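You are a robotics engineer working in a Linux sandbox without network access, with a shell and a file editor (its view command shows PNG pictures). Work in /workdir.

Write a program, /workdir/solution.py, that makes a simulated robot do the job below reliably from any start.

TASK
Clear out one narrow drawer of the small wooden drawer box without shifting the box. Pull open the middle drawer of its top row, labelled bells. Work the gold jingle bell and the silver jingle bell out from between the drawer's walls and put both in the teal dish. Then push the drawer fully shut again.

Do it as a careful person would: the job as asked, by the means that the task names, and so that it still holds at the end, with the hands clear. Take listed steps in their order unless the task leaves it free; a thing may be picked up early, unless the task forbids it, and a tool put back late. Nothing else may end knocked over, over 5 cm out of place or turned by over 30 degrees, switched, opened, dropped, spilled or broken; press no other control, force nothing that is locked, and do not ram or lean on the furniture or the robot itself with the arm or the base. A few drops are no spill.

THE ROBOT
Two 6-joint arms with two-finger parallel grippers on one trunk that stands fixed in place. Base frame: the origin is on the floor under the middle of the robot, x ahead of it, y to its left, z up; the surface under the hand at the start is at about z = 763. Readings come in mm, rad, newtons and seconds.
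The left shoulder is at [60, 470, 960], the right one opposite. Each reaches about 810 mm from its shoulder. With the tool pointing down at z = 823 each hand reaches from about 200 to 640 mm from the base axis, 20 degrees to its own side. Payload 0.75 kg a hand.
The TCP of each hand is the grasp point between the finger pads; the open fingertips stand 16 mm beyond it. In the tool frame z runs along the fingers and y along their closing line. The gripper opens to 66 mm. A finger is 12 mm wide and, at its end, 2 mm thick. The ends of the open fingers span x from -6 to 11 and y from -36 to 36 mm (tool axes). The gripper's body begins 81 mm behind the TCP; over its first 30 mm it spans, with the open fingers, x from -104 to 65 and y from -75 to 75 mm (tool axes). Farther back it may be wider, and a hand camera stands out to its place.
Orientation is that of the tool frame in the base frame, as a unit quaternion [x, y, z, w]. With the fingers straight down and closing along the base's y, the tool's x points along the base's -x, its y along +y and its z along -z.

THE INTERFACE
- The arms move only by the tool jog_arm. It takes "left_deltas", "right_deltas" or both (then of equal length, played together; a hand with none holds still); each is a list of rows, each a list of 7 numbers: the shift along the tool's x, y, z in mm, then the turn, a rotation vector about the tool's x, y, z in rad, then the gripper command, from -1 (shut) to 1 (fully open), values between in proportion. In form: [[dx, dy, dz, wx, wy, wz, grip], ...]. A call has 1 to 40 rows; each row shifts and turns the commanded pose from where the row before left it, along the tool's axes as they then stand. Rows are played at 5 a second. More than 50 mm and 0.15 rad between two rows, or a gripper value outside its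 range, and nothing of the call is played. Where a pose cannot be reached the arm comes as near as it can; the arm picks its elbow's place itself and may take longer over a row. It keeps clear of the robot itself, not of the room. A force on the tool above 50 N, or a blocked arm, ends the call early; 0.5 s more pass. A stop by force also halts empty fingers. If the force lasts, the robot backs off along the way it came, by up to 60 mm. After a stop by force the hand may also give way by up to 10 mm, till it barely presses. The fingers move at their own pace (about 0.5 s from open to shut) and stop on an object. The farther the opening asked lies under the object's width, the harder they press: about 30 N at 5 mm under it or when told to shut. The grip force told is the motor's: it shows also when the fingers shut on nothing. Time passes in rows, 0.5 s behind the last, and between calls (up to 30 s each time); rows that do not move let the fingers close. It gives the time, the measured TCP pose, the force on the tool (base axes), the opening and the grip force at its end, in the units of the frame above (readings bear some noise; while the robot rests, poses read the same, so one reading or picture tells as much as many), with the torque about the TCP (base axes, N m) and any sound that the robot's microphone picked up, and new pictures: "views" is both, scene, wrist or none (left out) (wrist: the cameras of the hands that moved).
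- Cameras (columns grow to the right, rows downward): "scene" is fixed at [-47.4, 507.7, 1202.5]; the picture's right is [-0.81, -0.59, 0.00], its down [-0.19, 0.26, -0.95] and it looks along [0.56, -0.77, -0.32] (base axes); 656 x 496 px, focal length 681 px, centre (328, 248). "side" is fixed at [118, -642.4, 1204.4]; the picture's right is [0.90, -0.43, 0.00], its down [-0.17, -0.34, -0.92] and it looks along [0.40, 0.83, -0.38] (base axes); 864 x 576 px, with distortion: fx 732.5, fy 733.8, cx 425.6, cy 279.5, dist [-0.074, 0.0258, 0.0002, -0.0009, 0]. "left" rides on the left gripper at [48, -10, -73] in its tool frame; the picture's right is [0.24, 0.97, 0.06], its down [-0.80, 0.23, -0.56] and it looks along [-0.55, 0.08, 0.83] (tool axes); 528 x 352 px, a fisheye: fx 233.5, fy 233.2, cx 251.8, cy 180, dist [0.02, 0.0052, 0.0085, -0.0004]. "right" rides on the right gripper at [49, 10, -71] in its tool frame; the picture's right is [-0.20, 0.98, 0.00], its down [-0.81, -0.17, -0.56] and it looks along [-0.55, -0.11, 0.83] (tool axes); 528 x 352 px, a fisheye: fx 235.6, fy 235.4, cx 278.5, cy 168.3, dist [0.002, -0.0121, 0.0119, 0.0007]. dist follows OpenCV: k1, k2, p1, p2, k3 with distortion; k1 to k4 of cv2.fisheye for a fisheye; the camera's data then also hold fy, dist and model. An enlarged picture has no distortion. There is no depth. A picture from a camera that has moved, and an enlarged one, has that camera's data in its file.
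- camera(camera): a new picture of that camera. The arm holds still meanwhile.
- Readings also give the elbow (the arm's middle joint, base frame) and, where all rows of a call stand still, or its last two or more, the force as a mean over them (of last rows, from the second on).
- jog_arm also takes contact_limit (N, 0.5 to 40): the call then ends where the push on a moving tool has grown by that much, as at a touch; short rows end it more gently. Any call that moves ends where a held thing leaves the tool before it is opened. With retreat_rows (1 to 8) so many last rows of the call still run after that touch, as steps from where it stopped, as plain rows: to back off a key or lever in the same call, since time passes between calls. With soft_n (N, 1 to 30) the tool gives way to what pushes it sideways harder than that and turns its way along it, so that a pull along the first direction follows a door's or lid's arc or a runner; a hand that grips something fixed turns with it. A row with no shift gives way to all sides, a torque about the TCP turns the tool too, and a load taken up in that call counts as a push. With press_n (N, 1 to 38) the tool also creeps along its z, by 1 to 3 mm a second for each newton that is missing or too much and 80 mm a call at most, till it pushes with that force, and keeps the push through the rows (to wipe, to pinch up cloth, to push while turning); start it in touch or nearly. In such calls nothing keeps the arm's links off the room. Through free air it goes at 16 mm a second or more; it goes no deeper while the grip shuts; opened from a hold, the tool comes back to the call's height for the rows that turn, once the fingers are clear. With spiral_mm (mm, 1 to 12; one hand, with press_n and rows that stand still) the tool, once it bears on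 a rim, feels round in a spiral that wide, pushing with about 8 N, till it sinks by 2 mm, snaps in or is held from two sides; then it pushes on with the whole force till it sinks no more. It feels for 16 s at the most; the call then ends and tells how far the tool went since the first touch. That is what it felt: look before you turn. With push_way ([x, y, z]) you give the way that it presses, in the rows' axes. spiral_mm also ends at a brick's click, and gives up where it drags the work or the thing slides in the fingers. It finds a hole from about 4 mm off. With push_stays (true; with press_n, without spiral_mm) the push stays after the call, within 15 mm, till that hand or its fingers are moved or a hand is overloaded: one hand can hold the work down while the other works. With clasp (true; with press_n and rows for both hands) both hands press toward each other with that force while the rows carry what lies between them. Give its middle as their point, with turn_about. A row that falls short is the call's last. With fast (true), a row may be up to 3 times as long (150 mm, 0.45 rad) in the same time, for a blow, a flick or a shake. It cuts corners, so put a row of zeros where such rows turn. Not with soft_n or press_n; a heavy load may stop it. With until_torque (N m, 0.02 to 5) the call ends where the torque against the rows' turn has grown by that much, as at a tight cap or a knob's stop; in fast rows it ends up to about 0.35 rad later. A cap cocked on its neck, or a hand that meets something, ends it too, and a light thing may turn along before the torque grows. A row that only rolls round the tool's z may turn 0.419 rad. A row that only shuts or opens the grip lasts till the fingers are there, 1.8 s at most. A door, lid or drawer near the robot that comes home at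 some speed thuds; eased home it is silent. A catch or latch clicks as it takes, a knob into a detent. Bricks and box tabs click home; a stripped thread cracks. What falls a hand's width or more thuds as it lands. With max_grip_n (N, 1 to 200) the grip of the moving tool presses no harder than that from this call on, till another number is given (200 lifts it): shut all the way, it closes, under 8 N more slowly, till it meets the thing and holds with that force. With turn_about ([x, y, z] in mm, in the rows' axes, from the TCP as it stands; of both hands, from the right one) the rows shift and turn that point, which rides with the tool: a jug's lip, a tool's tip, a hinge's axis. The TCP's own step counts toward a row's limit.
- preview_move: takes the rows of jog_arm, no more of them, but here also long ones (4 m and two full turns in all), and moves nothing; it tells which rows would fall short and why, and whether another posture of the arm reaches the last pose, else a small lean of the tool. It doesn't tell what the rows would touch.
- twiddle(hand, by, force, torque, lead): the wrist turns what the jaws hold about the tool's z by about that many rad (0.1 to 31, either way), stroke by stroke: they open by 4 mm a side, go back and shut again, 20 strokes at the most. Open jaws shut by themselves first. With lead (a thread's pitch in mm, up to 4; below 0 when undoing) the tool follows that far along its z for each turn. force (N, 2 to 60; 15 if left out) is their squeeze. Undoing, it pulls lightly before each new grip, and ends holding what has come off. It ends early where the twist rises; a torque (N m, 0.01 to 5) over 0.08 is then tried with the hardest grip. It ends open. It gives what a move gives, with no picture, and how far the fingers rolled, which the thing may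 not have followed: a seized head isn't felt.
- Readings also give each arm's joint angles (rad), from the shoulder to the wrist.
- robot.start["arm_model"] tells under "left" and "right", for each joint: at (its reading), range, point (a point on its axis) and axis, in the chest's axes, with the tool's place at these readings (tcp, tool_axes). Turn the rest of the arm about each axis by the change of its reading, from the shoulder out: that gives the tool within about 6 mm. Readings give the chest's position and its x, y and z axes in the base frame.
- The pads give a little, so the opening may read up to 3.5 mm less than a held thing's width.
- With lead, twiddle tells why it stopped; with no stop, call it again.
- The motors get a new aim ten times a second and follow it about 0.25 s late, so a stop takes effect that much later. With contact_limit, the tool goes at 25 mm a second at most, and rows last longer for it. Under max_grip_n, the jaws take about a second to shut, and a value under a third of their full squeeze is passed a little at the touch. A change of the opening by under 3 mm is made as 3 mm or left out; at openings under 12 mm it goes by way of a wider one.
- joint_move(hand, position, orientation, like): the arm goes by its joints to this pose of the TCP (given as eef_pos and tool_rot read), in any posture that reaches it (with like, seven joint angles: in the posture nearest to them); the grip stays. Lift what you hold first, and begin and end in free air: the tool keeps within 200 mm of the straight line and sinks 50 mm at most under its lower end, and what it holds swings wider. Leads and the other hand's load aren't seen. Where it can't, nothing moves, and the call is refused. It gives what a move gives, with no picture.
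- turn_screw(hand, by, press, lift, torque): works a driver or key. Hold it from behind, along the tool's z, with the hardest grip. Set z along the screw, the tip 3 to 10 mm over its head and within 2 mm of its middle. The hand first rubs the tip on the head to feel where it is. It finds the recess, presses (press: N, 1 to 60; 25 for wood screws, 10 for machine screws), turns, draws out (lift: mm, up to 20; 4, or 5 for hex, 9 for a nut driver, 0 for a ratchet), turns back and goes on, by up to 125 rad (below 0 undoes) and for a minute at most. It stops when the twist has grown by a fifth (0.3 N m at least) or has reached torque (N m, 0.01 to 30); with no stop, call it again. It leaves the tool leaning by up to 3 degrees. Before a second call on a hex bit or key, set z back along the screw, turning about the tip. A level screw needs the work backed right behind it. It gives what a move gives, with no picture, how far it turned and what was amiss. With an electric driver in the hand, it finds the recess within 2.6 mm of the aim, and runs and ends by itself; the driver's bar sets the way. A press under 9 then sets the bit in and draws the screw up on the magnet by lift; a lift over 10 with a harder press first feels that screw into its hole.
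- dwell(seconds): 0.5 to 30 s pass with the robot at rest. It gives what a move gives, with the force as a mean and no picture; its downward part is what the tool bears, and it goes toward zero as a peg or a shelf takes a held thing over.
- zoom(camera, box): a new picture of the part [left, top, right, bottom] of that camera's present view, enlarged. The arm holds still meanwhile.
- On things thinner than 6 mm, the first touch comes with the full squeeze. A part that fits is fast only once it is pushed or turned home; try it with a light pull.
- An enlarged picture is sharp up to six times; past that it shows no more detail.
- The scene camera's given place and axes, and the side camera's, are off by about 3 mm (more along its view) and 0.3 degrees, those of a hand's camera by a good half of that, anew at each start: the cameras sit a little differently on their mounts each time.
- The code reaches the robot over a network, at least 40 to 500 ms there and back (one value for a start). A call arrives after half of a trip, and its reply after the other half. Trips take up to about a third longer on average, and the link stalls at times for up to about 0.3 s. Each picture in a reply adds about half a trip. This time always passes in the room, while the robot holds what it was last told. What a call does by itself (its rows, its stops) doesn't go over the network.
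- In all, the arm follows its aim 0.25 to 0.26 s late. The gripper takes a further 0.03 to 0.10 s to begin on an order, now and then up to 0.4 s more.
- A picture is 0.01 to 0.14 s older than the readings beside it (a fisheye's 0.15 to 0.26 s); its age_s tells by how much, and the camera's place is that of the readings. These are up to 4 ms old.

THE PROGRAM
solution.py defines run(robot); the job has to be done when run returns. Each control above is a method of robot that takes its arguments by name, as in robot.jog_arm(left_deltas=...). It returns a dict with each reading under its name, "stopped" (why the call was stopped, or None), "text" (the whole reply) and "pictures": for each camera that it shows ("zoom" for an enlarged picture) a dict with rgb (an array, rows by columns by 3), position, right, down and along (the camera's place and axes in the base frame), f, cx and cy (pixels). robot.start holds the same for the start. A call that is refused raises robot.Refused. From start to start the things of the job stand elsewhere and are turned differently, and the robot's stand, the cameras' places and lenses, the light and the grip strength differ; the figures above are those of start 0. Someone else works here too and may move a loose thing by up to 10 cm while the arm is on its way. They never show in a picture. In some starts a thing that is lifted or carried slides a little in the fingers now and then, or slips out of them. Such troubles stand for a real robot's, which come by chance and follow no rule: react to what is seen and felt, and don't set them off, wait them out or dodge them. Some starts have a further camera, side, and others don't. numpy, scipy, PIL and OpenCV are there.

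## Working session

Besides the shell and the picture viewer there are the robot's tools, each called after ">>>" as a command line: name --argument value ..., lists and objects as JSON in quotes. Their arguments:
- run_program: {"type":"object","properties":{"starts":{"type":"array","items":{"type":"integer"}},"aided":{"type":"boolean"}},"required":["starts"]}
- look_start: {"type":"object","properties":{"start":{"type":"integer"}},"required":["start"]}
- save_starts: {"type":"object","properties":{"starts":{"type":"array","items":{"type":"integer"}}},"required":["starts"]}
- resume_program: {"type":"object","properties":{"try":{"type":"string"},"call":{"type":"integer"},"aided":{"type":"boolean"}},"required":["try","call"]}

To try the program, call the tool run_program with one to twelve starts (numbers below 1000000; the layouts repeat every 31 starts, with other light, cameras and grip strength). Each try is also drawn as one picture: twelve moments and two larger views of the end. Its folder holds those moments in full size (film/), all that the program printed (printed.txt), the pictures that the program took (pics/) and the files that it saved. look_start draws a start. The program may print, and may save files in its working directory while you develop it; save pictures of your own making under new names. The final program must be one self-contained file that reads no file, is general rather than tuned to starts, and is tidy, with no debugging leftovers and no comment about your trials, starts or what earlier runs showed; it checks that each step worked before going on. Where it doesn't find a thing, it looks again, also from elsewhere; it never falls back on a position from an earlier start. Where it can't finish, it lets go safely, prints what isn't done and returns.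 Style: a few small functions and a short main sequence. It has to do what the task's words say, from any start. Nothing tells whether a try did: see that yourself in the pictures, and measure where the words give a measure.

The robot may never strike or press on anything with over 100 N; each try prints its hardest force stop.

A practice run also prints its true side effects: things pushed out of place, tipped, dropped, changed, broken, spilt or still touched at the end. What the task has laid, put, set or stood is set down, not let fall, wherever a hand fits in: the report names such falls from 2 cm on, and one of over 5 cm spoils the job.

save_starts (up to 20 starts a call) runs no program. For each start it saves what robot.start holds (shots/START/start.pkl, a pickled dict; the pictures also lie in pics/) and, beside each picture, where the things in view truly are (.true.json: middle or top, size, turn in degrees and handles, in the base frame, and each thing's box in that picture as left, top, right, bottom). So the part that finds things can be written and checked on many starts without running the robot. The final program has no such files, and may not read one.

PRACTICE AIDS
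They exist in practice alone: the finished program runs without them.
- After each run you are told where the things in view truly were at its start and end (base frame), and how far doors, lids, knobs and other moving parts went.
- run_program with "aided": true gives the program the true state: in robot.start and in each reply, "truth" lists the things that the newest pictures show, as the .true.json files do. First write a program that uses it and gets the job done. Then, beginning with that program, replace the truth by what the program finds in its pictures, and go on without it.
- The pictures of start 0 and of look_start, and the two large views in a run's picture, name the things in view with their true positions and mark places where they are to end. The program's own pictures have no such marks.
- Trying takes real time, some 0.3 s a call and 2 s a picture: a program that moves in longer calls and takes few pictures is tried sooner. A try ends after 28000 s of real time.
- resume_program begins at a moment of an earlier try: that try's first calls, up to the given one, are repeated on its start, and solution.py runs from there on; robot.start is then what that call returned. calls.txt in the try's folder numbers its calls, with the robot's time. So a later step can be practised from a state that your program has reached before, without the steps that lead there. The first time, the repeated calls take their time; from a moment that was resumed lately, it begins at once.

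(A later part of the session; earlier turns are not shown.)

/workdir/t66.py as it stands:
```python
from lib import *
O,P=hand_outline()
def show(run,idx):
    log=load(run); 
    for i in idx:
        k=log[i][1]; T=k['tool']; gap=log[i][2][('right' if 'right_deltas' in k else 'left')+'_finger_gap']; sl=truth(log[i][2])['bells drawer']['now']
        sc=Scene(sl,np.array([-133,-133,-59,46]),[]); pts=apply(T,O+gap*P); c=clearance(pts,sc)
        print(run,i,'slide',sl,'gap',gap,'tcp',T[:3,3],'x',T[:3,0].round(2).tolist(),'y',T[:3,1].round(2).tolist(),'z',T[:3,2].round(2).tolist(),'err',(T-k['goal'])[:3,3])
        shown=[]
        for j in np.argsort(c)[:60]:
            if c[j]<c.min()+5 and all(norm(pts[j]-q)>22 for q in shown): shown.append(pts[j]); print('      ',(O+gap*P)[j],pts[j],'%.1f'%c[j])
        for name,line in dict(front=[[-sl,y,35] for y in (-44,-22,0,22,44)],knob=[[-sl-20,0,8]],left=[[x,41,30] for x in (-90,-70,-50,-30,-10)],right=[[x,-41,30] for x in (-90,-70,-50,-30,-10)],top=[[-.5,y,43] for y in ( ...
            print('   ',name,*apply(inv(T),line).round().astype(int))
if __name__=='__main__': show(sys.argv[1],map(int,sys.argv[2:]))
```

```bash
cd /workdir && cat src/f_drawer.py src/g_bells.py src/h_main.py
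```

```text
# ---------------------------------------------------------------- the box and its drawer

Steadying = namedtuple("Steadying", "hand touch")


def find_box(left, right):
    """Look along the table until the box shows. Gives its rough pose in the base frame."""
    for x, y, hand in itertools.product((450, 560, 360), (40, 280, 520, 760), (left, right)):
        if hand.face(hand.own_side(220, y + 30, KNOB_HEIGHT + 170), hand.own_side(x, y, KNOB_HEIGHT)):
            view, camera = hand.picture(), hand.camera()
            box, shown = find_labels(view, [camera[:3, :3].T @ turn("XYZ", 0, 0, yaw) for yaw in (0, -20, 20)])
            if shown.sum() >= 5:
                agreeing, box, _ = fit_labels(view, box)
                print('  find', agreeing, (camera @ box)[:3, 3])  #DEV
                if agreeing >= 50:
                    return camera @ box
    raise Unfinished("the drawer box is nowhere to be seen")


def survey(hand, box):
    """Calibrate a hand on the box's labels, seen from several sides. False if too few sides showed."""
    hand.fit, hand.gap, sightings = Calibration(hand.chain, hand.fit.told_mount, box), 0.0, 0
    for *eye, roll in ((-220, 70, 150, 0), (-160, 150, 120, 0), (-210, 60, 70, 30), (-200, 0, 70, 0),
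                       (-180, -60, 130, -30), (-140, 20, 180, -50), (-170, 90, 130, -40), (-130, 50, 170, -100)):
        if hand.face(hand.own_side(*eye), [0, 0, -8], roll * hand.outward):
            sightings += hand.sight_box() is not None
    return sightings >= 3


def look_at_drawer(hand, expected):
    """Look where the box stands now. Gives how far the drawer is out, or None if that does not show."""
    for x, y, z in ((-130, 10, 150), (-170, 40, 170), (-150, 110, 140), (-230, 0, 130), (-200, 160, 130)):
        if hand.face(hand.own_side(x - expected, y, z), [-expected / 2, 0, 0]):
            box = hand.sight_box()
            if box is not None and (slide := label_slide(hand.view, box)) is not None:
                return slide
    return None


def steadying_touch(hand):
    """A pose with the fingertips on the box's top and the arm well bent, or None if the hand does not reach."""
    touches = []
    for x, y, tilt in (90, 60, 42), (70, 80, 42), (45, 100, 42), (45, 100, 50):
        spot = hand.own_side(x, y, BOX_TOP + 3)
        touches.append(holding(attitude(tilt, heading=hand.heading(spot)), FINGERTIP, spot))
    return min((touch for touch in touches if hand.reaches(shifted(touch, [10, 0, 30]))), default=None,
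               key=lambda touch: max(norm(backed(touch, HAND_LENGTH)[:3, 3] - hand.shoulder()), ARM_LENGTH - 45))


@contextmanager
def box_steadied(helpers):
    """Meanwhile a helping hand, if one reaches, presses on the box's top. Gives that hand and its pose, or None."""
    touch = steadying_touch(helpers[0]) if helpers else None
    if touch is None:
        yield None
        return
    hand = helpers[0].take_turn()
    hand.gap = 0.0
    hand.settle(backed(touch, 80), within=4)
    hand.move(shifted(touch, [0, 0, 12]), 12)
    hand.move(shifted(touch, [0, 0, 1]), 4)
    try:
        pressing = hand.press(hand.tool(), [1, 0, -STEADYING_PUSH]) and abs((hand.tool() - touch)[2, 3]) < 8
        yield Steadying(hand, hand.tool()) if pressing else None
    finally:
        hand.press(hand.tool(), [0, 0, 0])
        hand.move(shifted(hand.tool(), [0, 0, 20]), 5)
        hand.move(backed(touch, 80))
        hand.park()


class Drawer:
    """The bells drawer: how far it is out and what force it takes to run it. The first hand works the knob."""

    def __init__(self, hands):
        self.hands, self.slide, self.drag = hands, 0.0, 0.0

    def measure(self, expected):
        slides = (look_at_drawer(hand, expected) for hand in self.hands)
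        self.slide = next((slide for slide in slides if slide is not None), None)
        if self.slide is None:
            raise Unfinished("the drawer's label does not show")

    def haul(self, goal, step, force, steadying):
        """Move the knob with a force along x. With no hand on the box, bearing down on the knob holds the box."""
        down = 0 if steadying else min(3 * abs(force), TIPPING_MOMENT / -goal[0, 3], HARDEST_PUSH)
        return self.hands[0].move(goal, step, [force, 0, -down])

    def draw(self, to, steadying):
        """Feel the drag in short legs till the drawer follows the knob, ease it to a slide and let the force off.

        Against a stiff drawer the steadying hand presses harder. If the box creeps all the same, this ends early.
        """
        hand, way, leg, firm = self.hands[0], np.sign(self.slide - to), 7.0, False
        start = hand.tool()
        for _ in range(16):
            if steadying and self.drag > STIFF_DRAG and not firm:
                firm = steadying.hand.press(steadying.touch, [1.5 - 1.5 * way, 0, -HARDEST_PUSH])
                if not firm:
                    break
            crept = (steadying.hand.tool() - steadying.touch)[0, 3] if steadying else 0
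            end = shifted(start, [self.slide - to + crept, 0, 0])
            left = way * (end - hand.tool())[0, 3]
            short = max(left - leg, 10) if left > 14 else 0
            goal, step = shifted(end, [-way * short, 0, 0]), 1 + leg / 15 if short else 0.7
            if abs(crept) > 7 or not self.haul(goal, step, way * self.drag, steadying) or not short:
                break
            lag = way * (goal - hand.tool())[0, 3]
            print('  leg lag %.1f crept %.1f drag %.1f' % (lag, crept, self.drag)); rep(hand.robot)  #DEV
            self.drag = np.clip(self.drag + lag / HAND_GIVE, -1, HARDEST_PUSH)
            leg = 7.0 if lag > 2 else min(3 * leg, 45)
        rep(hand.robot)  #DEV
        self.haul(hand.tool(), 1, 0, steadying)

    def work_knob(self, to, steadying):
        """Take the knob, run the drawer to a slide and let go."""
        hand, grasp = self.hands[0], holding(attitude(50), FINGERTIP - [0, 0, 8], KNOB - [self.slide, 0, 0])
        hand.gap = 36.0
        hand.move(shifted(grasp, [-45, 0, 15]))
        hand.move(shifted(grasp, [-15, 0, 3]), 8)
        hand.fit.loosen_box(1)
        hand.sight_box()
        if hand.settle(grasp, 4, (1.5, 0.5, 1.5)) and 6 < hand.grip(0) < 19:
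            rep(hand.robot)  #DEV
            self.draw(to, steadying)
        hand.grip(36)
        hand.move(shifted(hand.tool(), [-25, 0, 10]), 8)
        hand.move(shifted(hand.tool(), [0, 0, 90]))
        rep(hand.robot)  #DEV

    def run(self, to, within):
        """Pull or push till the drawer is seen to be within so many mm of a slide."""
        self.measure(FULL_SLIDE)
        for beyond in (1.7, 2.0, 2.5, 3.5):
            if abs(self.slide - to) <= within:
                break
            rep(self.hands[0].robot)  #DEV
            with box_steadied(self.hands[1:]) as steadying:
                rep(self.hands[0].robot)  #DEV
                self.work_knob(to + np.sign(to - self.slide) * beyond, steadying)
            rep(self.hands[0].robot)  #DEV
            for hand in self.hands:
                hand.fit.loosen_box(1.5)
            for hand in self.hands[1:]:
                look_at_drawer(hand, to)
            self.measure(to)

    def open(self):
        self.run(FULL_SLIDE - 2.5, 5)
        if self.slide < 80:
            raise Unfinished("the drawer does not open")

    def shut(self):
        self.run(0, 0.8)
        if self.slide > 2:
            raise Unfinished("the drawer is not fully shut")


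# ---------------------------------------------------------------- the bells

def views_onto(hands, target):
    """Take a camera to one place after another above the target, and give the hand that is there."""
    for offsets in (((-43, -12), (-43, 22), (-58, 38)), ((-80, 55), (-95, 85))):
        for hand in sorted(hands, key=lambda hand: norm(hand.shoulder() - target)):
            hand.gap = 0.0 if holds_bell(hand) else FULL_GAP
            for offset in offsets:
                eye = np.r_[target[:2], 0] + hand.own_side(*offset, TRAVEL_Z + 95)
                if hand.face(eye, target, -90 * hand.outward):
                    hand.sight_box()
                    yield hand


def look_for_bells(hands, middle, span, count, sides=6):
    """Up to count bells that show from two sides within span (along x and y) of middle, likeliest first.

    While they are fewer, the hands look from further sides.
    """
    corners = middle + grid([-1, 1], [-1, 1], [0]) * np.r_[np.add(span, 10), 0]
    views, sightings, matches, bells = itertools.islice(views_onto(hands, middle), sides), [], [], []
    while len(bells) < count and (hand := next(views, None)):
        seen = bell_sightings(hand.close_up(corners), hand.camera(), middle, max(span) + 12)
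        matches += [(one + other) / 2 for one, other in itertools.product(seen, sightings) if apart(one, other) < 4]
        sightings, bells = [*sightings, *seen], []
        for *bell, likeness in sorted(matches, key=lambda match: -match[4]):
            inside = np.all(abs(bell[:2] - middle[:2]) < span)
            if likeness > 0.52 and inside and all(apart(bell, other) > 12 for other in bells):
                bells.append(np.array(bell))
    print('  bells near', middle, *[str(b.round(2).tolist()) for b in matches]); rep(hands[0].robot)  #DEV
    return bells[:count]


def look_for_dish(hands, place):
    views = itertools.islice(views_onto(hands, np.r_[place[:2], TABLE_Z]), 2)
    sightings = (dish_sighting(hand.view, hand.camera(), place) for hand in views)
    return next((dish for dish in sightings if dish is not None), None)


def find_dish(hands, near):
    """Look for the dish, first near a place and then farther round, till it is seen from above."""
    places = sorted(grid([-150, 20], np.r_[-300:301:150]), key=lambda place: apart(place, near))
    for place in [near[:2], *places]:
        dish = look_for_dish(hands, place)
        if dish is not None and apart(dish, place) > 40:
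            dish = look_for_dish(hands, dish)
        if dish is not None:
            return dish
    raise Unfinished("the teal dish is nowhere to be seen")


def search_table(hands, dish):
    """Look over the table in front of the box, beginning near the dish, for a bell that has slipped away."""
    places = grid([-75, -185, -295], np.r_[-440:441:110], [TABLE_Z + BELL_WAIST])
    clear_of_trunk = apply(hands[0].fit.parts()[0], places)[:, 0] > 230
    for place in sorted(places[clear_of_trunk], key=lambda place: apart(place, dish)):
        for bell in look_for_bells(hands, place, (60, 60), 2, sides=2):
            if apart(bell, dish) > dish[3] - 8:
                return bell
    raise Unfinished("a bell is nowhere to be seen")


def in_drawer(slide, depth):
    """Where a bell's waist is that stands so far behind the drawer's front."""
    return np.array([depth - slide, 0, FLOOR_Z + BELL_WAIST])


def in_dish(dish):
    return np.r_[dish[:2], TABLE_Z + DISH_FLOOR + BELL_WAIST]


def passing_place(scene):
    """Where a bell is put down for the other hand, or for a better grasp."""
    return in_drawer(scene.slide, 50) if scene.slide > 80 else np.array([-120, 0, TABLE_Z + BELL_WAIST])


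def plan_delivery(grasp, scene):
    return plan_reach(grasp.hand, np.r_[in_dish(scene.dish), grasp.bell[3]], scene, grasp, spread=14)


def choose_grasp(hands, bells, scene):
    """The best of the hands' ways to take one of the bells; a hand that also reaches the dish is preferred."""
    def worth(grasp):
        passing_on = PASSING_MERIT if apart(grasp.bell, passing_place(scene)) > 12 else -99
        return grasp.merit + max(plan_delivery(grasp, grasp.scene).merit, passing_on) / 2

    grasps = [plan_reach(hand, bell, scene._replace(bells=[other for other in scene.bells if other is not bell]))
              for hand, bell in itertools.product(hands, bells)]
    return max(grasps, key=worth)


def holds_bell(hand):
    return hand.gap == 0 and hand.reading("finger_gap") > 1.5


def short_of(plan, mm):
    return shifted(plan.tool, mm * unit((plan.hover - plan.tool)[:3, 3]))


@contextmanager
def reaching_in(plan):
    """Go in along the fingers and afterwards out again. Gives whether they got all the way."""
    if plan.merit < LEAST_MERIT:
        raise Unfinished("a bell lies where the fingers do not fit")
    hand = plan.hand.take_turn()
    hand.gap = plan.gap
    hand.move(plan.hover)
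    hand.sight_box()
    yield (hand.settle(short_of(plan, 28), 12, 3) and hand.settle(short_of(plan, 12), 5, (1.5, 1.5, 3))
           and hand.settle(plan.tool, 3, 1.5))
    rep(hand.robot)  #DEV
    hand.move(short_of(plan, 20), 4)
    hand.settle(plan.hover, 10, 8)
    rep(hand.robot)  #DEV


def cornered(grasp):
    return grasp.merit < CRAMPED_MERIT and grasp.bell[2] > FLOOR_Z and abs(grasp.bell[1]) > 20


def sweep_bell(hands, bell, scene):
    """Set shut fingertips between a bell's shoulder and the drawer's side, and sweep the bell toward the middle."""
    inward = np.array([0, -np.sign(bell[1]), 0])
    spot = np.r_[bell[:3] - 5.5 * inward + [0, 0, 7], 0]
    plan = max((plan_reach(hand, spot, scene) for hand in hands), key=lambda plan: plan.merit)
    print('## grasp SWEEP', plan.hand.side, bell, 'merit %.1f' % plan.merit)  #DEV
    with reaching_in(plan) as arrived:
        if arrived:
            rep(plan.hand.robot)  #DEV
            plan.hand.move(shifted(plan.tool, 14 * inward), 2)


def take_bell(grasp):
    """Close the fingers on a bell and lift it out. True if it is in the hand then."""
    with reaching_in(grasp) as arrived:
        if arrived and not -6 < grasp.hand.grip(0) - 2 * grasp.bell[3] < 3:
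            grasp.hand.grip(grasp.gap)
    return holds_bell(grasp.hand)


def carry(hand, goal, step=18):
    """Move on, unless the bell has slipped out. True if it is still in the hand."""
    if holds_bell(hand):
        hand.move(goal, step)
    return holds_bell(hand)


def set_down(plan):
    hand = plan.hand
    if carry(hand, short_of(plan, 14), 12) and carry(hand, plan.tool, 4):
        rep(hand.robot)  #DEV
        hand.grip(plan.gap)
        hand.move(short_of(plan, 20), 5)
    hand.move(plan.hover)
    rep(hand.robot)  #DEV


def deliver(grasp):
    """Set the held bell down in the dish, after a look from close above whether that still stands there.

    If this hand does not reach the dish, the bell goes to the passing place, to be taken anew.
    """
    hand, scene = grasp.hand, grasp.scene
    for _ in range(3):
        plan = plan_delivery(grasp, scene)
        if plan.merit < PASSING_MERIT:
            break
        if not (carry(hand, plan.hover) and carry(hand, short_of(plan, 45))):
            return hand.move(plan.hover)
        dish = dish_sighting(hand.picture(), hand.camera(), scene.dish, scene.dish[3:])
        if dish is None and carry(hand, plan.hover):
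            dish = find_dish([hand], scene.dish)
            carry(hand, plan.hover)
        if not holds_bell(hand) or apart(dish, scene.dish) < 9:
            return set_down(plan)
        carry(hand, plan.hover)
        shift = (dish - scene.dish) * [1, 1, 0, 0]
        scene = Scene(scene.slide, dish, [bell + shift * (bell[2] < FLOOR_Z) for bell in scene.bells])
    plan = plan_reach(hand, np.r_[passing_place(scene), grasp.bell[3]], scene, grasp)
    if plan.merit > LEAST_MERIT and carry(hand, plan.hover):
        set_down(plan)


def move_bell(grasp):
    """Take a bell to the dish; if that cannot be done, put it back. False if the fingers miss it."""
    print('## grasp', grasp.hand.side, grasp.bell, 'merit %.1f' % grasp.merit)  #DEV
    if not take_bell(grasp):
        return False
    try:
        deliver(grasp)
    finally:
        grasp.hand.rise()
        if carry(grasp.hand, grasp.hover):
            set_down(grasp)
    return True


def clear_drawer(drawer):
    """Open the drawer and move bells until both have been lifted and are seen in the dish.

    Before a search of the table the emptied drawer is pushed most of the way in, so that it hides nothing.
    """
    drawer.open()
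    hands, dish, lifted, emptied = drawer.hands, in_drawer(drawer.slide, 0), 0, False
    for _ in range(8):
        dish = find_dish(hands, dish)
        delivered = look_for_bells(hands, in_dish(dish), [dish[3] - 10] * 2, min(lifted, 2))
        if len(delivered) == 2:
            return
        if not emptied:
            drawer.open()
            bells = look_for_bells(hands, in_drawer(drawer.slide, 66), (58, 36), 2 - len(delivered))
            emptied = not bells
        if emptied:
            drawer.run(AJAR_SLIDE, 8)
            bells = [search_table(hands, dish)]
        grasp = choose_grasp(hands, bells, Scene(drawer.slide, dish, bells + delivered))
        if cornered(grasp):
            sweep_bell(hands, grasp.bell, grasp.scene)
        else:
            lifted += move_bell(grasp)
    raise Unfinished("not both bells are in the dish")


# ---------------------------------------------------------------- the job

def ready_hands(left, right):
    """Find the box and calibrate on it. Gives the hands that can work there, the nearer one first."""
    box = find_box(left, right)
    hands = sorted((hand for hand in (left, right) if survey(hand, box)), key=lambda hand: norm(hand.shoulder()))
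    if not hands:
        raise Unfinished("the drawer box is out of reach")
    return hands


def withdraw(hand):
    """Let go of what the fingers may still hold and take the hand out of the way."""
    if not hand.parked:
        hand.grip(max(hand.gap, 26))
        hand.rise()
        hand.park()


@contextmanager
def reported(robot):
    try:
        yield
    except (Unfinished, robot.Refused) as trouble:
        print("Not done:", trouble)


def run(robot):
    left, right = Hand(robot, "left"), Hand(robot, "right")
    left.other, right.other = right, left
    with reported(robot):
        drawer = Drawer(ready_hands(left, right))
        for step in (clear_drawer, Drawer.shut):
            with reported(robot):
                step(drawer)
            for hand in drawer.hands:
                withdraw(hand)
```

```bash
cd /workdir && python t66.py 027_start4002 115; python t66.py 027_start4003 122; python t66.py 028_start4003 121; python t66.py 028_start4011 177; python t66.py 029_start4019 136 141; python t66.py 034_start6210 139 140
```

```text
027_start4002 115 slide 91.8 gap 24.4 tcp [6.5 4.4 1. ] x [0.76, -0.01, 0.65] y [0.06, -0.99, -0.08] z [0.65, 0.1, -0.75] err [-1.3  1.3  0.4]
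       [-35.  51. -65.] [-59.  -52.8  22.9] -1.6
       [ 18.4  35.2 -35. ] [ -0.1 -34.4  36.5] -0.4
       [ 17.8  12.2 -32. ] [ -0.  -11.1  35.7] 0.3
       [-35. -51. -65.] [-65.5  48.6  31.4] 0.4
       [-50.  40. -95.] [-90.6 -44.9  36.6] 0.6
       [ 17.2 -32.6 -29. ] [-1.4 33.7 36.8] 0.9
       [-25.4  39.2 -47. ] [-40.8 -39.3  16.5] 1.1
       [-24.3 -39.2 -44. ] [-43.   39.   21.6] 1.4
    front [-52  39 -95] [-52  17 -92] [-52  -5 -90] [-52 -27 -88] [-53 -48 -85]
    knob [-85  -4 -83]
    left [-54 -45 -81] [-39 -44 -68] [-24 -42 -55] [ -9 -41 -42] [  6 -40 -29]
    right [-54  37 -89] [-39  38 -76] [-24  39 -63] [ -8  40 -50] [  7  42 -37]
    top [ 23  80 -45] [ 23  60 -43] [ 22  40 -41] [ 22  20 -39] [ 22   0 -37] [ 22 -19 -35] [ 22 -39 -32] [ 22 -59 -30] [ 22 -79 -28]
027_start4003 122 slide 90.0 gap 23.3 tcp [4.7 7.5 0.8] x [0.76, 0.04, 0.65] y [0.13, -0.99, -0.08] z [0.64, 0.15, -0.75] err [0.1 0.7 0.2]
       [ 18.4  34.7 -35. ] [  0.6 -31.2  36.2] -1.1
       [-35.  51. -65.] [-57.  -53.9  22.7] -0.5
       [-35. -51. -65.] [-69.8  47.   31.3] 0.3
       [ 17.8  11.7 -32. ] [-0.8 -8.  35.5] 0.5
       [-25.4  38.6 -47. ] [-39.8 -38.6  16.4] 1.8
       [ 17.2 -11.7 -29. ] [-2.3 15.4 34.9] 1.8
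       [-24.3 -38.6 -44. ] [-46.7  38.3  21.4] 2.1
       [-50.  20. -95.] [-91.5 -28.2  38.2] 2.2
    front [-52  36 -94] [-51  14 -91] [-50  -7 -88] [-49 -29 -84] [-48 -51 -81]
    knob [-83  -8 -80]
    left [-51 -48 -78] [-36 -45 -65] [-21 -42 -52] [ -6 -40 -39] [  9 -37 -27]
    right [-55  34 -90] [-40  36 -77] [-24  39 -64] [ -9  41 -51] [  6  44 -39]
    top [ 20  82 -48] [ 21  62 -45] [ 22  43 -42] [ 22  23 -39] [ 23   3 -36] [ 24 -17 -33] [ 25 -36 -30] [ 26 -56 -28] [ 26 -76 -25]
028_start4003 121 slide 92.7 gap 25.7 tcp [-0.8 14.9  2.7] x [0.74, 0.12, 0.67] y [0.26, -0.96, -0.11] z [0.63, 0.25, -0.74] err [-0.9 -0.5  1.6]
       [ 18.4  35.9 -35. ] [ -0.1 -26.   37. ] -0.4
       [-35.  51. -65.] [-54.3 -54.5  22. ] 0.1
       [ 15.4 -29.3 -20. ] [-9.5 40.  30.8] 0.4
       [-24.3 -39.9 -44. ] [-56.5  39.3  23.2] 1.1
       [-50.  20. -95.] [-92.1 -34.   37.4] 1.4
       [-35. -51. -65.] [-80.4  43.5  32.7] 1.7
       [-25.4  39.9 -47. ] [-38.8 -38.1  16.3] 2.3
       [ 17.2  12.8 -29. ] [-3.1 -2.5 34.2] 2.6
       [-16.3 -30.6 -23. ] [-35.1  36.6  12. ] 3.8
    front [-53  30 -96] [-51   9 -91] [-48 -13 -85] [-45 -34 -80] [-42 -55 -74]
    knob [-81 -15 -78]
    left [-44 -51 -70] [-29 -46 -57] [-15 -41 -45] [  0 -35 -32] [ 15 -30 -19]
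    right [-54  28 -90] [-40  33 -77] [-25  38 -65] [-10  43 -52] [  5  49 -40]
    top [ 15  87 -53] [ 18  68 -48] [ 20  49 -43] [ 23  29 -38] [ 25  10 -33] [ 28  -9 -28] [ 30 -28 -23] [ 33 -47 -18] [ 35 -67 -13]
028_start4011 177 slide 88.3 gap 23.0 tcp [ 4.  -3.8  1.4] x [0.77, -0.02, 0.63] y [-0.08, -1.0, 0.06] z [0.63, -0.1, -0.77] err [-0.5  0.2  0.9]
       [-35. -51. -65.] [-59.9  54.1  26.3] -0.3
       [ 18.4 -34.5 -35. ] [-1.1 33.5 38. ] 0.6
       [-25.4 -38.5 -47. ] [-42.2  39.6  19.2] 0.8
       [ 17.8 -11.5 -32. ] [-1.5 10.3 36.7] 1.0
       [-35.  51. -65.] [-68.  -47.4  32.4] 1.4
       [ 17.2  11.5 -29. ] [ -1.9 -12.9  35.4] 1.4
       [-24.3  38.5 -44. ] [-45.5 -37.3  22.2] 3.1
       [-50. -40. -95.] [-91.3  46.4  40.5] 4.5
    front [-49  49 -80] [-50  27 -82] [-50   6 -84] [-51 -16 -87] [-51 -38 -89]
    knob [-83   6 -76]
    left [-56 -35 -86] [-40 -37 -73] [-25 -39 -60] [ -9 -40 -48] [  6 -42 -35]
    right [-54  46 -78] [-38  45 -65] [-23  43 -52] [ -7  41 -40] [  8  40 -27]
    top [ 25  79 -28] [ 24  59 -29] [ 24  39 -31] [ 23  19 -33] [ 23  -1 -35] [ 22 -21 -37] [ 22 -41 -39] [ 21 -61 -41] [ 21 -81 -43]
029_start4019 136 slide 92.8 gap 25.6 tcp [-7.  11.4 12.2] x [0.75, 0.11, 0.65] y [0.22, -0.97, -0.09] z [0.62, 0.21, -0.75] err [-0.2  1.5  2.4]
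       [-27.7  39.8 -53. ] [-52.3 -41.4  30.3] -1.0
       [ 15.4  29.2 -20. ] [ -1.6 -19.6  34.6] 1.4
       [-24.3 -39.8 -44. ] [-61.3  38.3  33.1] 2.1
    front [-55  33 -82] [-53  12 -78] [-51 -10 -73] [-48 -31 -68] [-46 -52 -64]
    knob [-83 -11 -65]
    left [-48 -48 -59] [-33 -44 -46] [-18 -40 -34] [ -2 -35 -22] [ 13 -31  -9]
    right [-56  31 -76] [-41  36 -64] [-26  40 -51] [-11  44 -39] [  4  49 -26]
    top [ 15  87 -38] [ 18  68 -34] [ 20  48 -30] [ 22  29 -26] [ 24  10 -22] [ 26 -10 -17] [ 28 -29 -13] [ 30 -49  -9] [ 32 -68  -5]
029_start4019 141 slide 89.3 gap 25.4 tcp [-0.6 13.2  2.7] x [0.75, 0.11, 0.65] y [0.22, -0.97, -0.09] z [0.63, 0.21, -0.75] err [-1.3  0.8  2. ]
       [-35.  51. -65.] [-56.4 -53.9  23.9] -0.5
       [ 18.4  35.7 -35. ] [ -0.9 -27.   37.7] 0.4
       [-24.3 -39.7 -44. ] [-55.   39.8  23.6] 0.6
       [ 15.4 -29.1 -20. ] [-8.  38.9 30.5] 1.5
       [-25.4  39.7 -47. ] [-40.4 -38.1  17.7] 2.3
       [-35. -51. -65.] [-78.6  45.2  33.4] 2.4
       [ 17.2  12.7 -29. ] [-3.1 -3.5 34.6] 2.6
       [-50.  20. -95.] [-93.1 -31.7  39.5] 3.5
       [-16.3 -30.5 -23. ] [-33.9  36.1  12.2] 4.3
    front [-51  33 -92] [-49  12 -87] [-47 -10 -82] [-44 -31 -78] [-42 -52 -73]
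    knob [-79 -11 -75]
    left [-46 -49 -70] [-31 -45 -58] [-16 -40 -45] [ -1 -36 -33] [ 14 -32 -20]
    right [-55  31 -88] [-40  35 -75] [-25  39 -63] [-10  44 -50] [  5  48 -38]
    top [ 17  87 -50] [ 19  67 -46] [ 21  48 -41] [ 23  29 -37] [ 25   9 -33] [ 27 -10 -29] [ 29 -30 -24] [ 31 -49 -20] [ 34 -69 -16]
034_start6210 139 slide 94.1 gap 26.0 tcp [-12.9  -7.5  22. ] x [0.75, -0.06, 0.66] y [-0.21, -0.97, 0.15] z [0.63, -0.25, -0.73] err [ 1.5 -1.8  0.4]
       [-23.2 -38.7 -41. ] [-48.   41.5  30.8] -1.0
       [ 13.  -24.2  -8. ] [-3.2 17.1 32.8] 3.2
    front [-50  54 -52] [-51  33 -57] [-52  12 -63] [-54  -9 -68] [-55 -31 -74]
    knob [-85  12 -56]
    left [-55 -29 -67] [-40 -34 -54] [-25 -38 -42] [-10 -42 -29] [  5 -46 -16]
    right [-50  50 -46] [-35  46 -34] [-20  41 -21] [-5 37 -8] [ 9 33  4]
    top [27 71 11] [26 51  6] [25 32  1] [24 13 -4] [23 -7 -9] [ 22 -26 -15] [ 20 -45 -20] [ 19 -65 -25] [ 18 -84 -30]
034_start6210 140 slide 90.4 gap 25.2 tcp [ -3.  -10.3  16.6] x [0.74, -0.06, 0.67] y [-0.21, -0.97, 0.14] z [0.64, -0.25, -0.73] err [ 1.2 -0.6  6.7]
       [ 15.4 -29.  -20. ] [ 1.8 21.8 37.3] -2.3
       [-26.6 -39.6 -50. ] [-46.1  42.1  29.4] -1.7
       [ 13.6  12.6 -11. ] [ -2.7 -20.6  35.5] 2.2
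    front [-50  54 -61] [-52  33 -66] [-53  11 -72] [-54 -10 -77] [-56 -31 -83]
    knob [-86  12 -65]
    left [-59 -29 -78] [-44 -33 -65] [-29 -38 -53] [-14 -42 -40] [  1 -46 -27]
    right [-53  50 -58] [-39  46 -45] [-24  42 -32] [ -9  37 -19] [ 6 33 -7]
    top [24 71  0] [23 51 -5] [ 21  32 -10] [ 20  13 -15] [ 19  -7 -20] [ 18 -26 -25] [ 16 -45 -30] [ 15 -65 -35] [ 14 -84 -40]
```

```bash
cd /workdir; cat t20.py; cat t58.py; cat dev/wrap.py dev/resume.py; ls dev runs | head -150 | tr '\n' ' '
```

```text
from lib import *
O,P=hand_outline()
for s in map(int,sys.argv[1:]):
    H,dish=hands_of(s); sc=Scene(94.5,dish,[]); print('layout',s); t=time.time()
    for x in (-80,-70,-45,-15,0,10,22):
        row=[]
        for y in (-30,-15,0,15,30):
            p=max((quiet(plan_reach,h,np.array([x,y,-7,8.5]),sc) for h in H),key=lambda p:p.merit); pts=apply(p.tool,O+p.gap*P)
            row.append('%s%5.1f (%4.1f %4.1f %4.1f)'%(p.hand.side[0],p.merit,p.point[2]-16+8.5*abs(p.tool[2,1]),p.gap-17,clearance(pts,sc).min()))
        print('%4d'%x,*row)
    print('%.2fs a plan'%((time.time()-t)/70))
from lib import *
O,P=hand_outline()
for s in (10,):
    H,dish=hands_of(s); sc=Scene(94,dish,[])
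    for b in ([9,-29],[9,29],[12,18],[0,28],[20,0],[-80,29]):
        for h in H:
            p=quiet(plan_reach,h,np.array([*b,-7,9.]),sc); pts=apply(p.tool,O+p.gap*P); c=clearance(pts,sc)
            print(b,h.side,'merit %.1f gap %.1f shallow %.1f'%(p.merit,p.gap,p.point[2]-16+9*abs(p.tool[2,1])),'x',p.tool[:3,0].round(2).tolist(),'z',p.tool[:3,2].round(2).tolist(),'disc',[arm_discomfort((t[:3,3]-200*t[:3,2]-h.shoulder())[None],t[None,:3,:3]) for t in (p.tool,p.hover)])
            shown=[]
            for i in np.argsort(c)[:40]:
                if c[i]<c.min()+1.5 and all(norm(pts[i]-q)>22 for q in shown): shown.append(pts[i]); print('      ',(O+p.gap*P)[i],pts[i],'%.1f'%c[i])


import pickle, contextlib, traceback
np.set_printoptions(suppress=True,precision=1,linewidth=250)
class Log:
    def __init__(s, robot):
        s.r=robot; s.log=[('start',{},robot.start)]; s.start=robot.start; s.Refused=robot.Refused
    def __getattr__(s,n):
        def f(**k):
            out=getattr(s.r,n)(**k); s.log.append((n,k,out))
            for key in out:
                if 'sound' in key or 'hear' in key: print('SOUND',key,out[key])
            return out
        return f
    def note(s,**k): s.log[-1][1].update(k)
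def truth(r): return {x['name']:x for x in r.get('truth',[])}
def true_box(r):
    t=truth(r); a=t['bells drawer']['axis']
    R=Rotation.from_euler('z',np.arctan2(-a[1],-a[0])).as_matrix()
    return pose(R,np.array(t['bells drawer']['handles'][0])+R@[15+t['bells drawer']['now'],0,0])
def rep(robot):
    r=robot.log[-1][2]
    if 'truth' not in r: return
    B=inv(true_box(robot.start))
    print('   TRUTH #%d'%(len(robot.log)-1),*[f"{x['name'][:4]} {apply(B,x['centre'])} {x.get('now',x.get('tilt'))}" for x in r['truth'] if 'bell' in x['name'] or 'box' in x['name'] or 'dish' in x['name']])
job=run
def run(robot):
    robot=Log(robot)
    with open('out.txt','w') as f, contextlib.redirect_stdout(f):
        try: main(robot)
        except Exception: traceback.print_exc(file=f)
    pickle.dump(robot.log,open('log.pkl','wb'))
def main(robot):
    old=pickle.load(open('/workdir/shots/%s/start.pkl'%START,'rb'))
    print(robot.start.keys())
    for k in old:
        if k not in robot.start: robot.start[k]=old[k]
    robot.start['pictures']={}
    tr={}
    for side in ('left','right','scene'):
        r=robot.camera(camera=side); robot.start['pictures'][side]=r['pictures'][side]; tr.update(truth(r))
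    robot.start['truth']=list(tr.values())
    job(robot)
dev: base.py drop.py drw.py full.py grips.py hand0.py kin0.py lose.py m1.py m2.py m3.py m4.py resume.py src_013 src_017 src_019 src_024 src_028 src_030 vis0.py wrap.py  runs: 003_start0 004_start2 005_start2 006_start16 006_start2 006_start5 006_start9 007_start17 007_start20 007_start26 007_start5 008_start17 008_start26 008_start3 008_start48 009_start20 009_start8 010_start0 011_start2 011_start26 012_start2 012_start26 013_start11 013_start12 013_start17 013_start21 013_start25 013_start29 013_start30 013_start4 014_start9 015_start9 016_start9 017_start11 017_start21 017_start29 017_start9 018_start1000 018_start1002 018_start1009 018_start1012 018_start1018 018_start1020 018_start993 018_start997 019_start2015 019_start2017 019_start2018 019_start2021 019_start2022 019_start2028 019_start2029 019_start2030 019_start2031 019_start2033 019_start2034 019_start2037 020_start17 020_start2030 020_start2031 021_start12 021_start17 021_start2031 022_start1012 022_start2029 022_start2033 022_start2037 023_start3001 023_start3002 023_start3003 023_start3004 023_start3005 024_start2031 024_start3002 024_start3003 024_start3006 024_start3007 025_start12 025_start2031 025_start3002 026_start12 026_start2031 026_start3002 027_start4000 027_start4001 027_start4002 027_start4003 027_start4004 027_start4005 027_start4006 027_start4007 028_start4003 028_start4008 028_start4009 028_start4010 028_start4011 028_start4012 028_start4013 028_start4016 029_start4014 029_start4015 029_start4017 029_start4018 029_start4019 029_start4020 029_start4021 029_start4022 029_start4023 029_start4024 029_start4025 029_start4028 030_start5018 030_start5019 030_start5021 030_start5022 030_start5023 030_start5027 030_start5030 030_start5033 030_start5036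 030_start5039 030_start5043 030_start5048 031_start6202 031_start6203 031_start6204 
```

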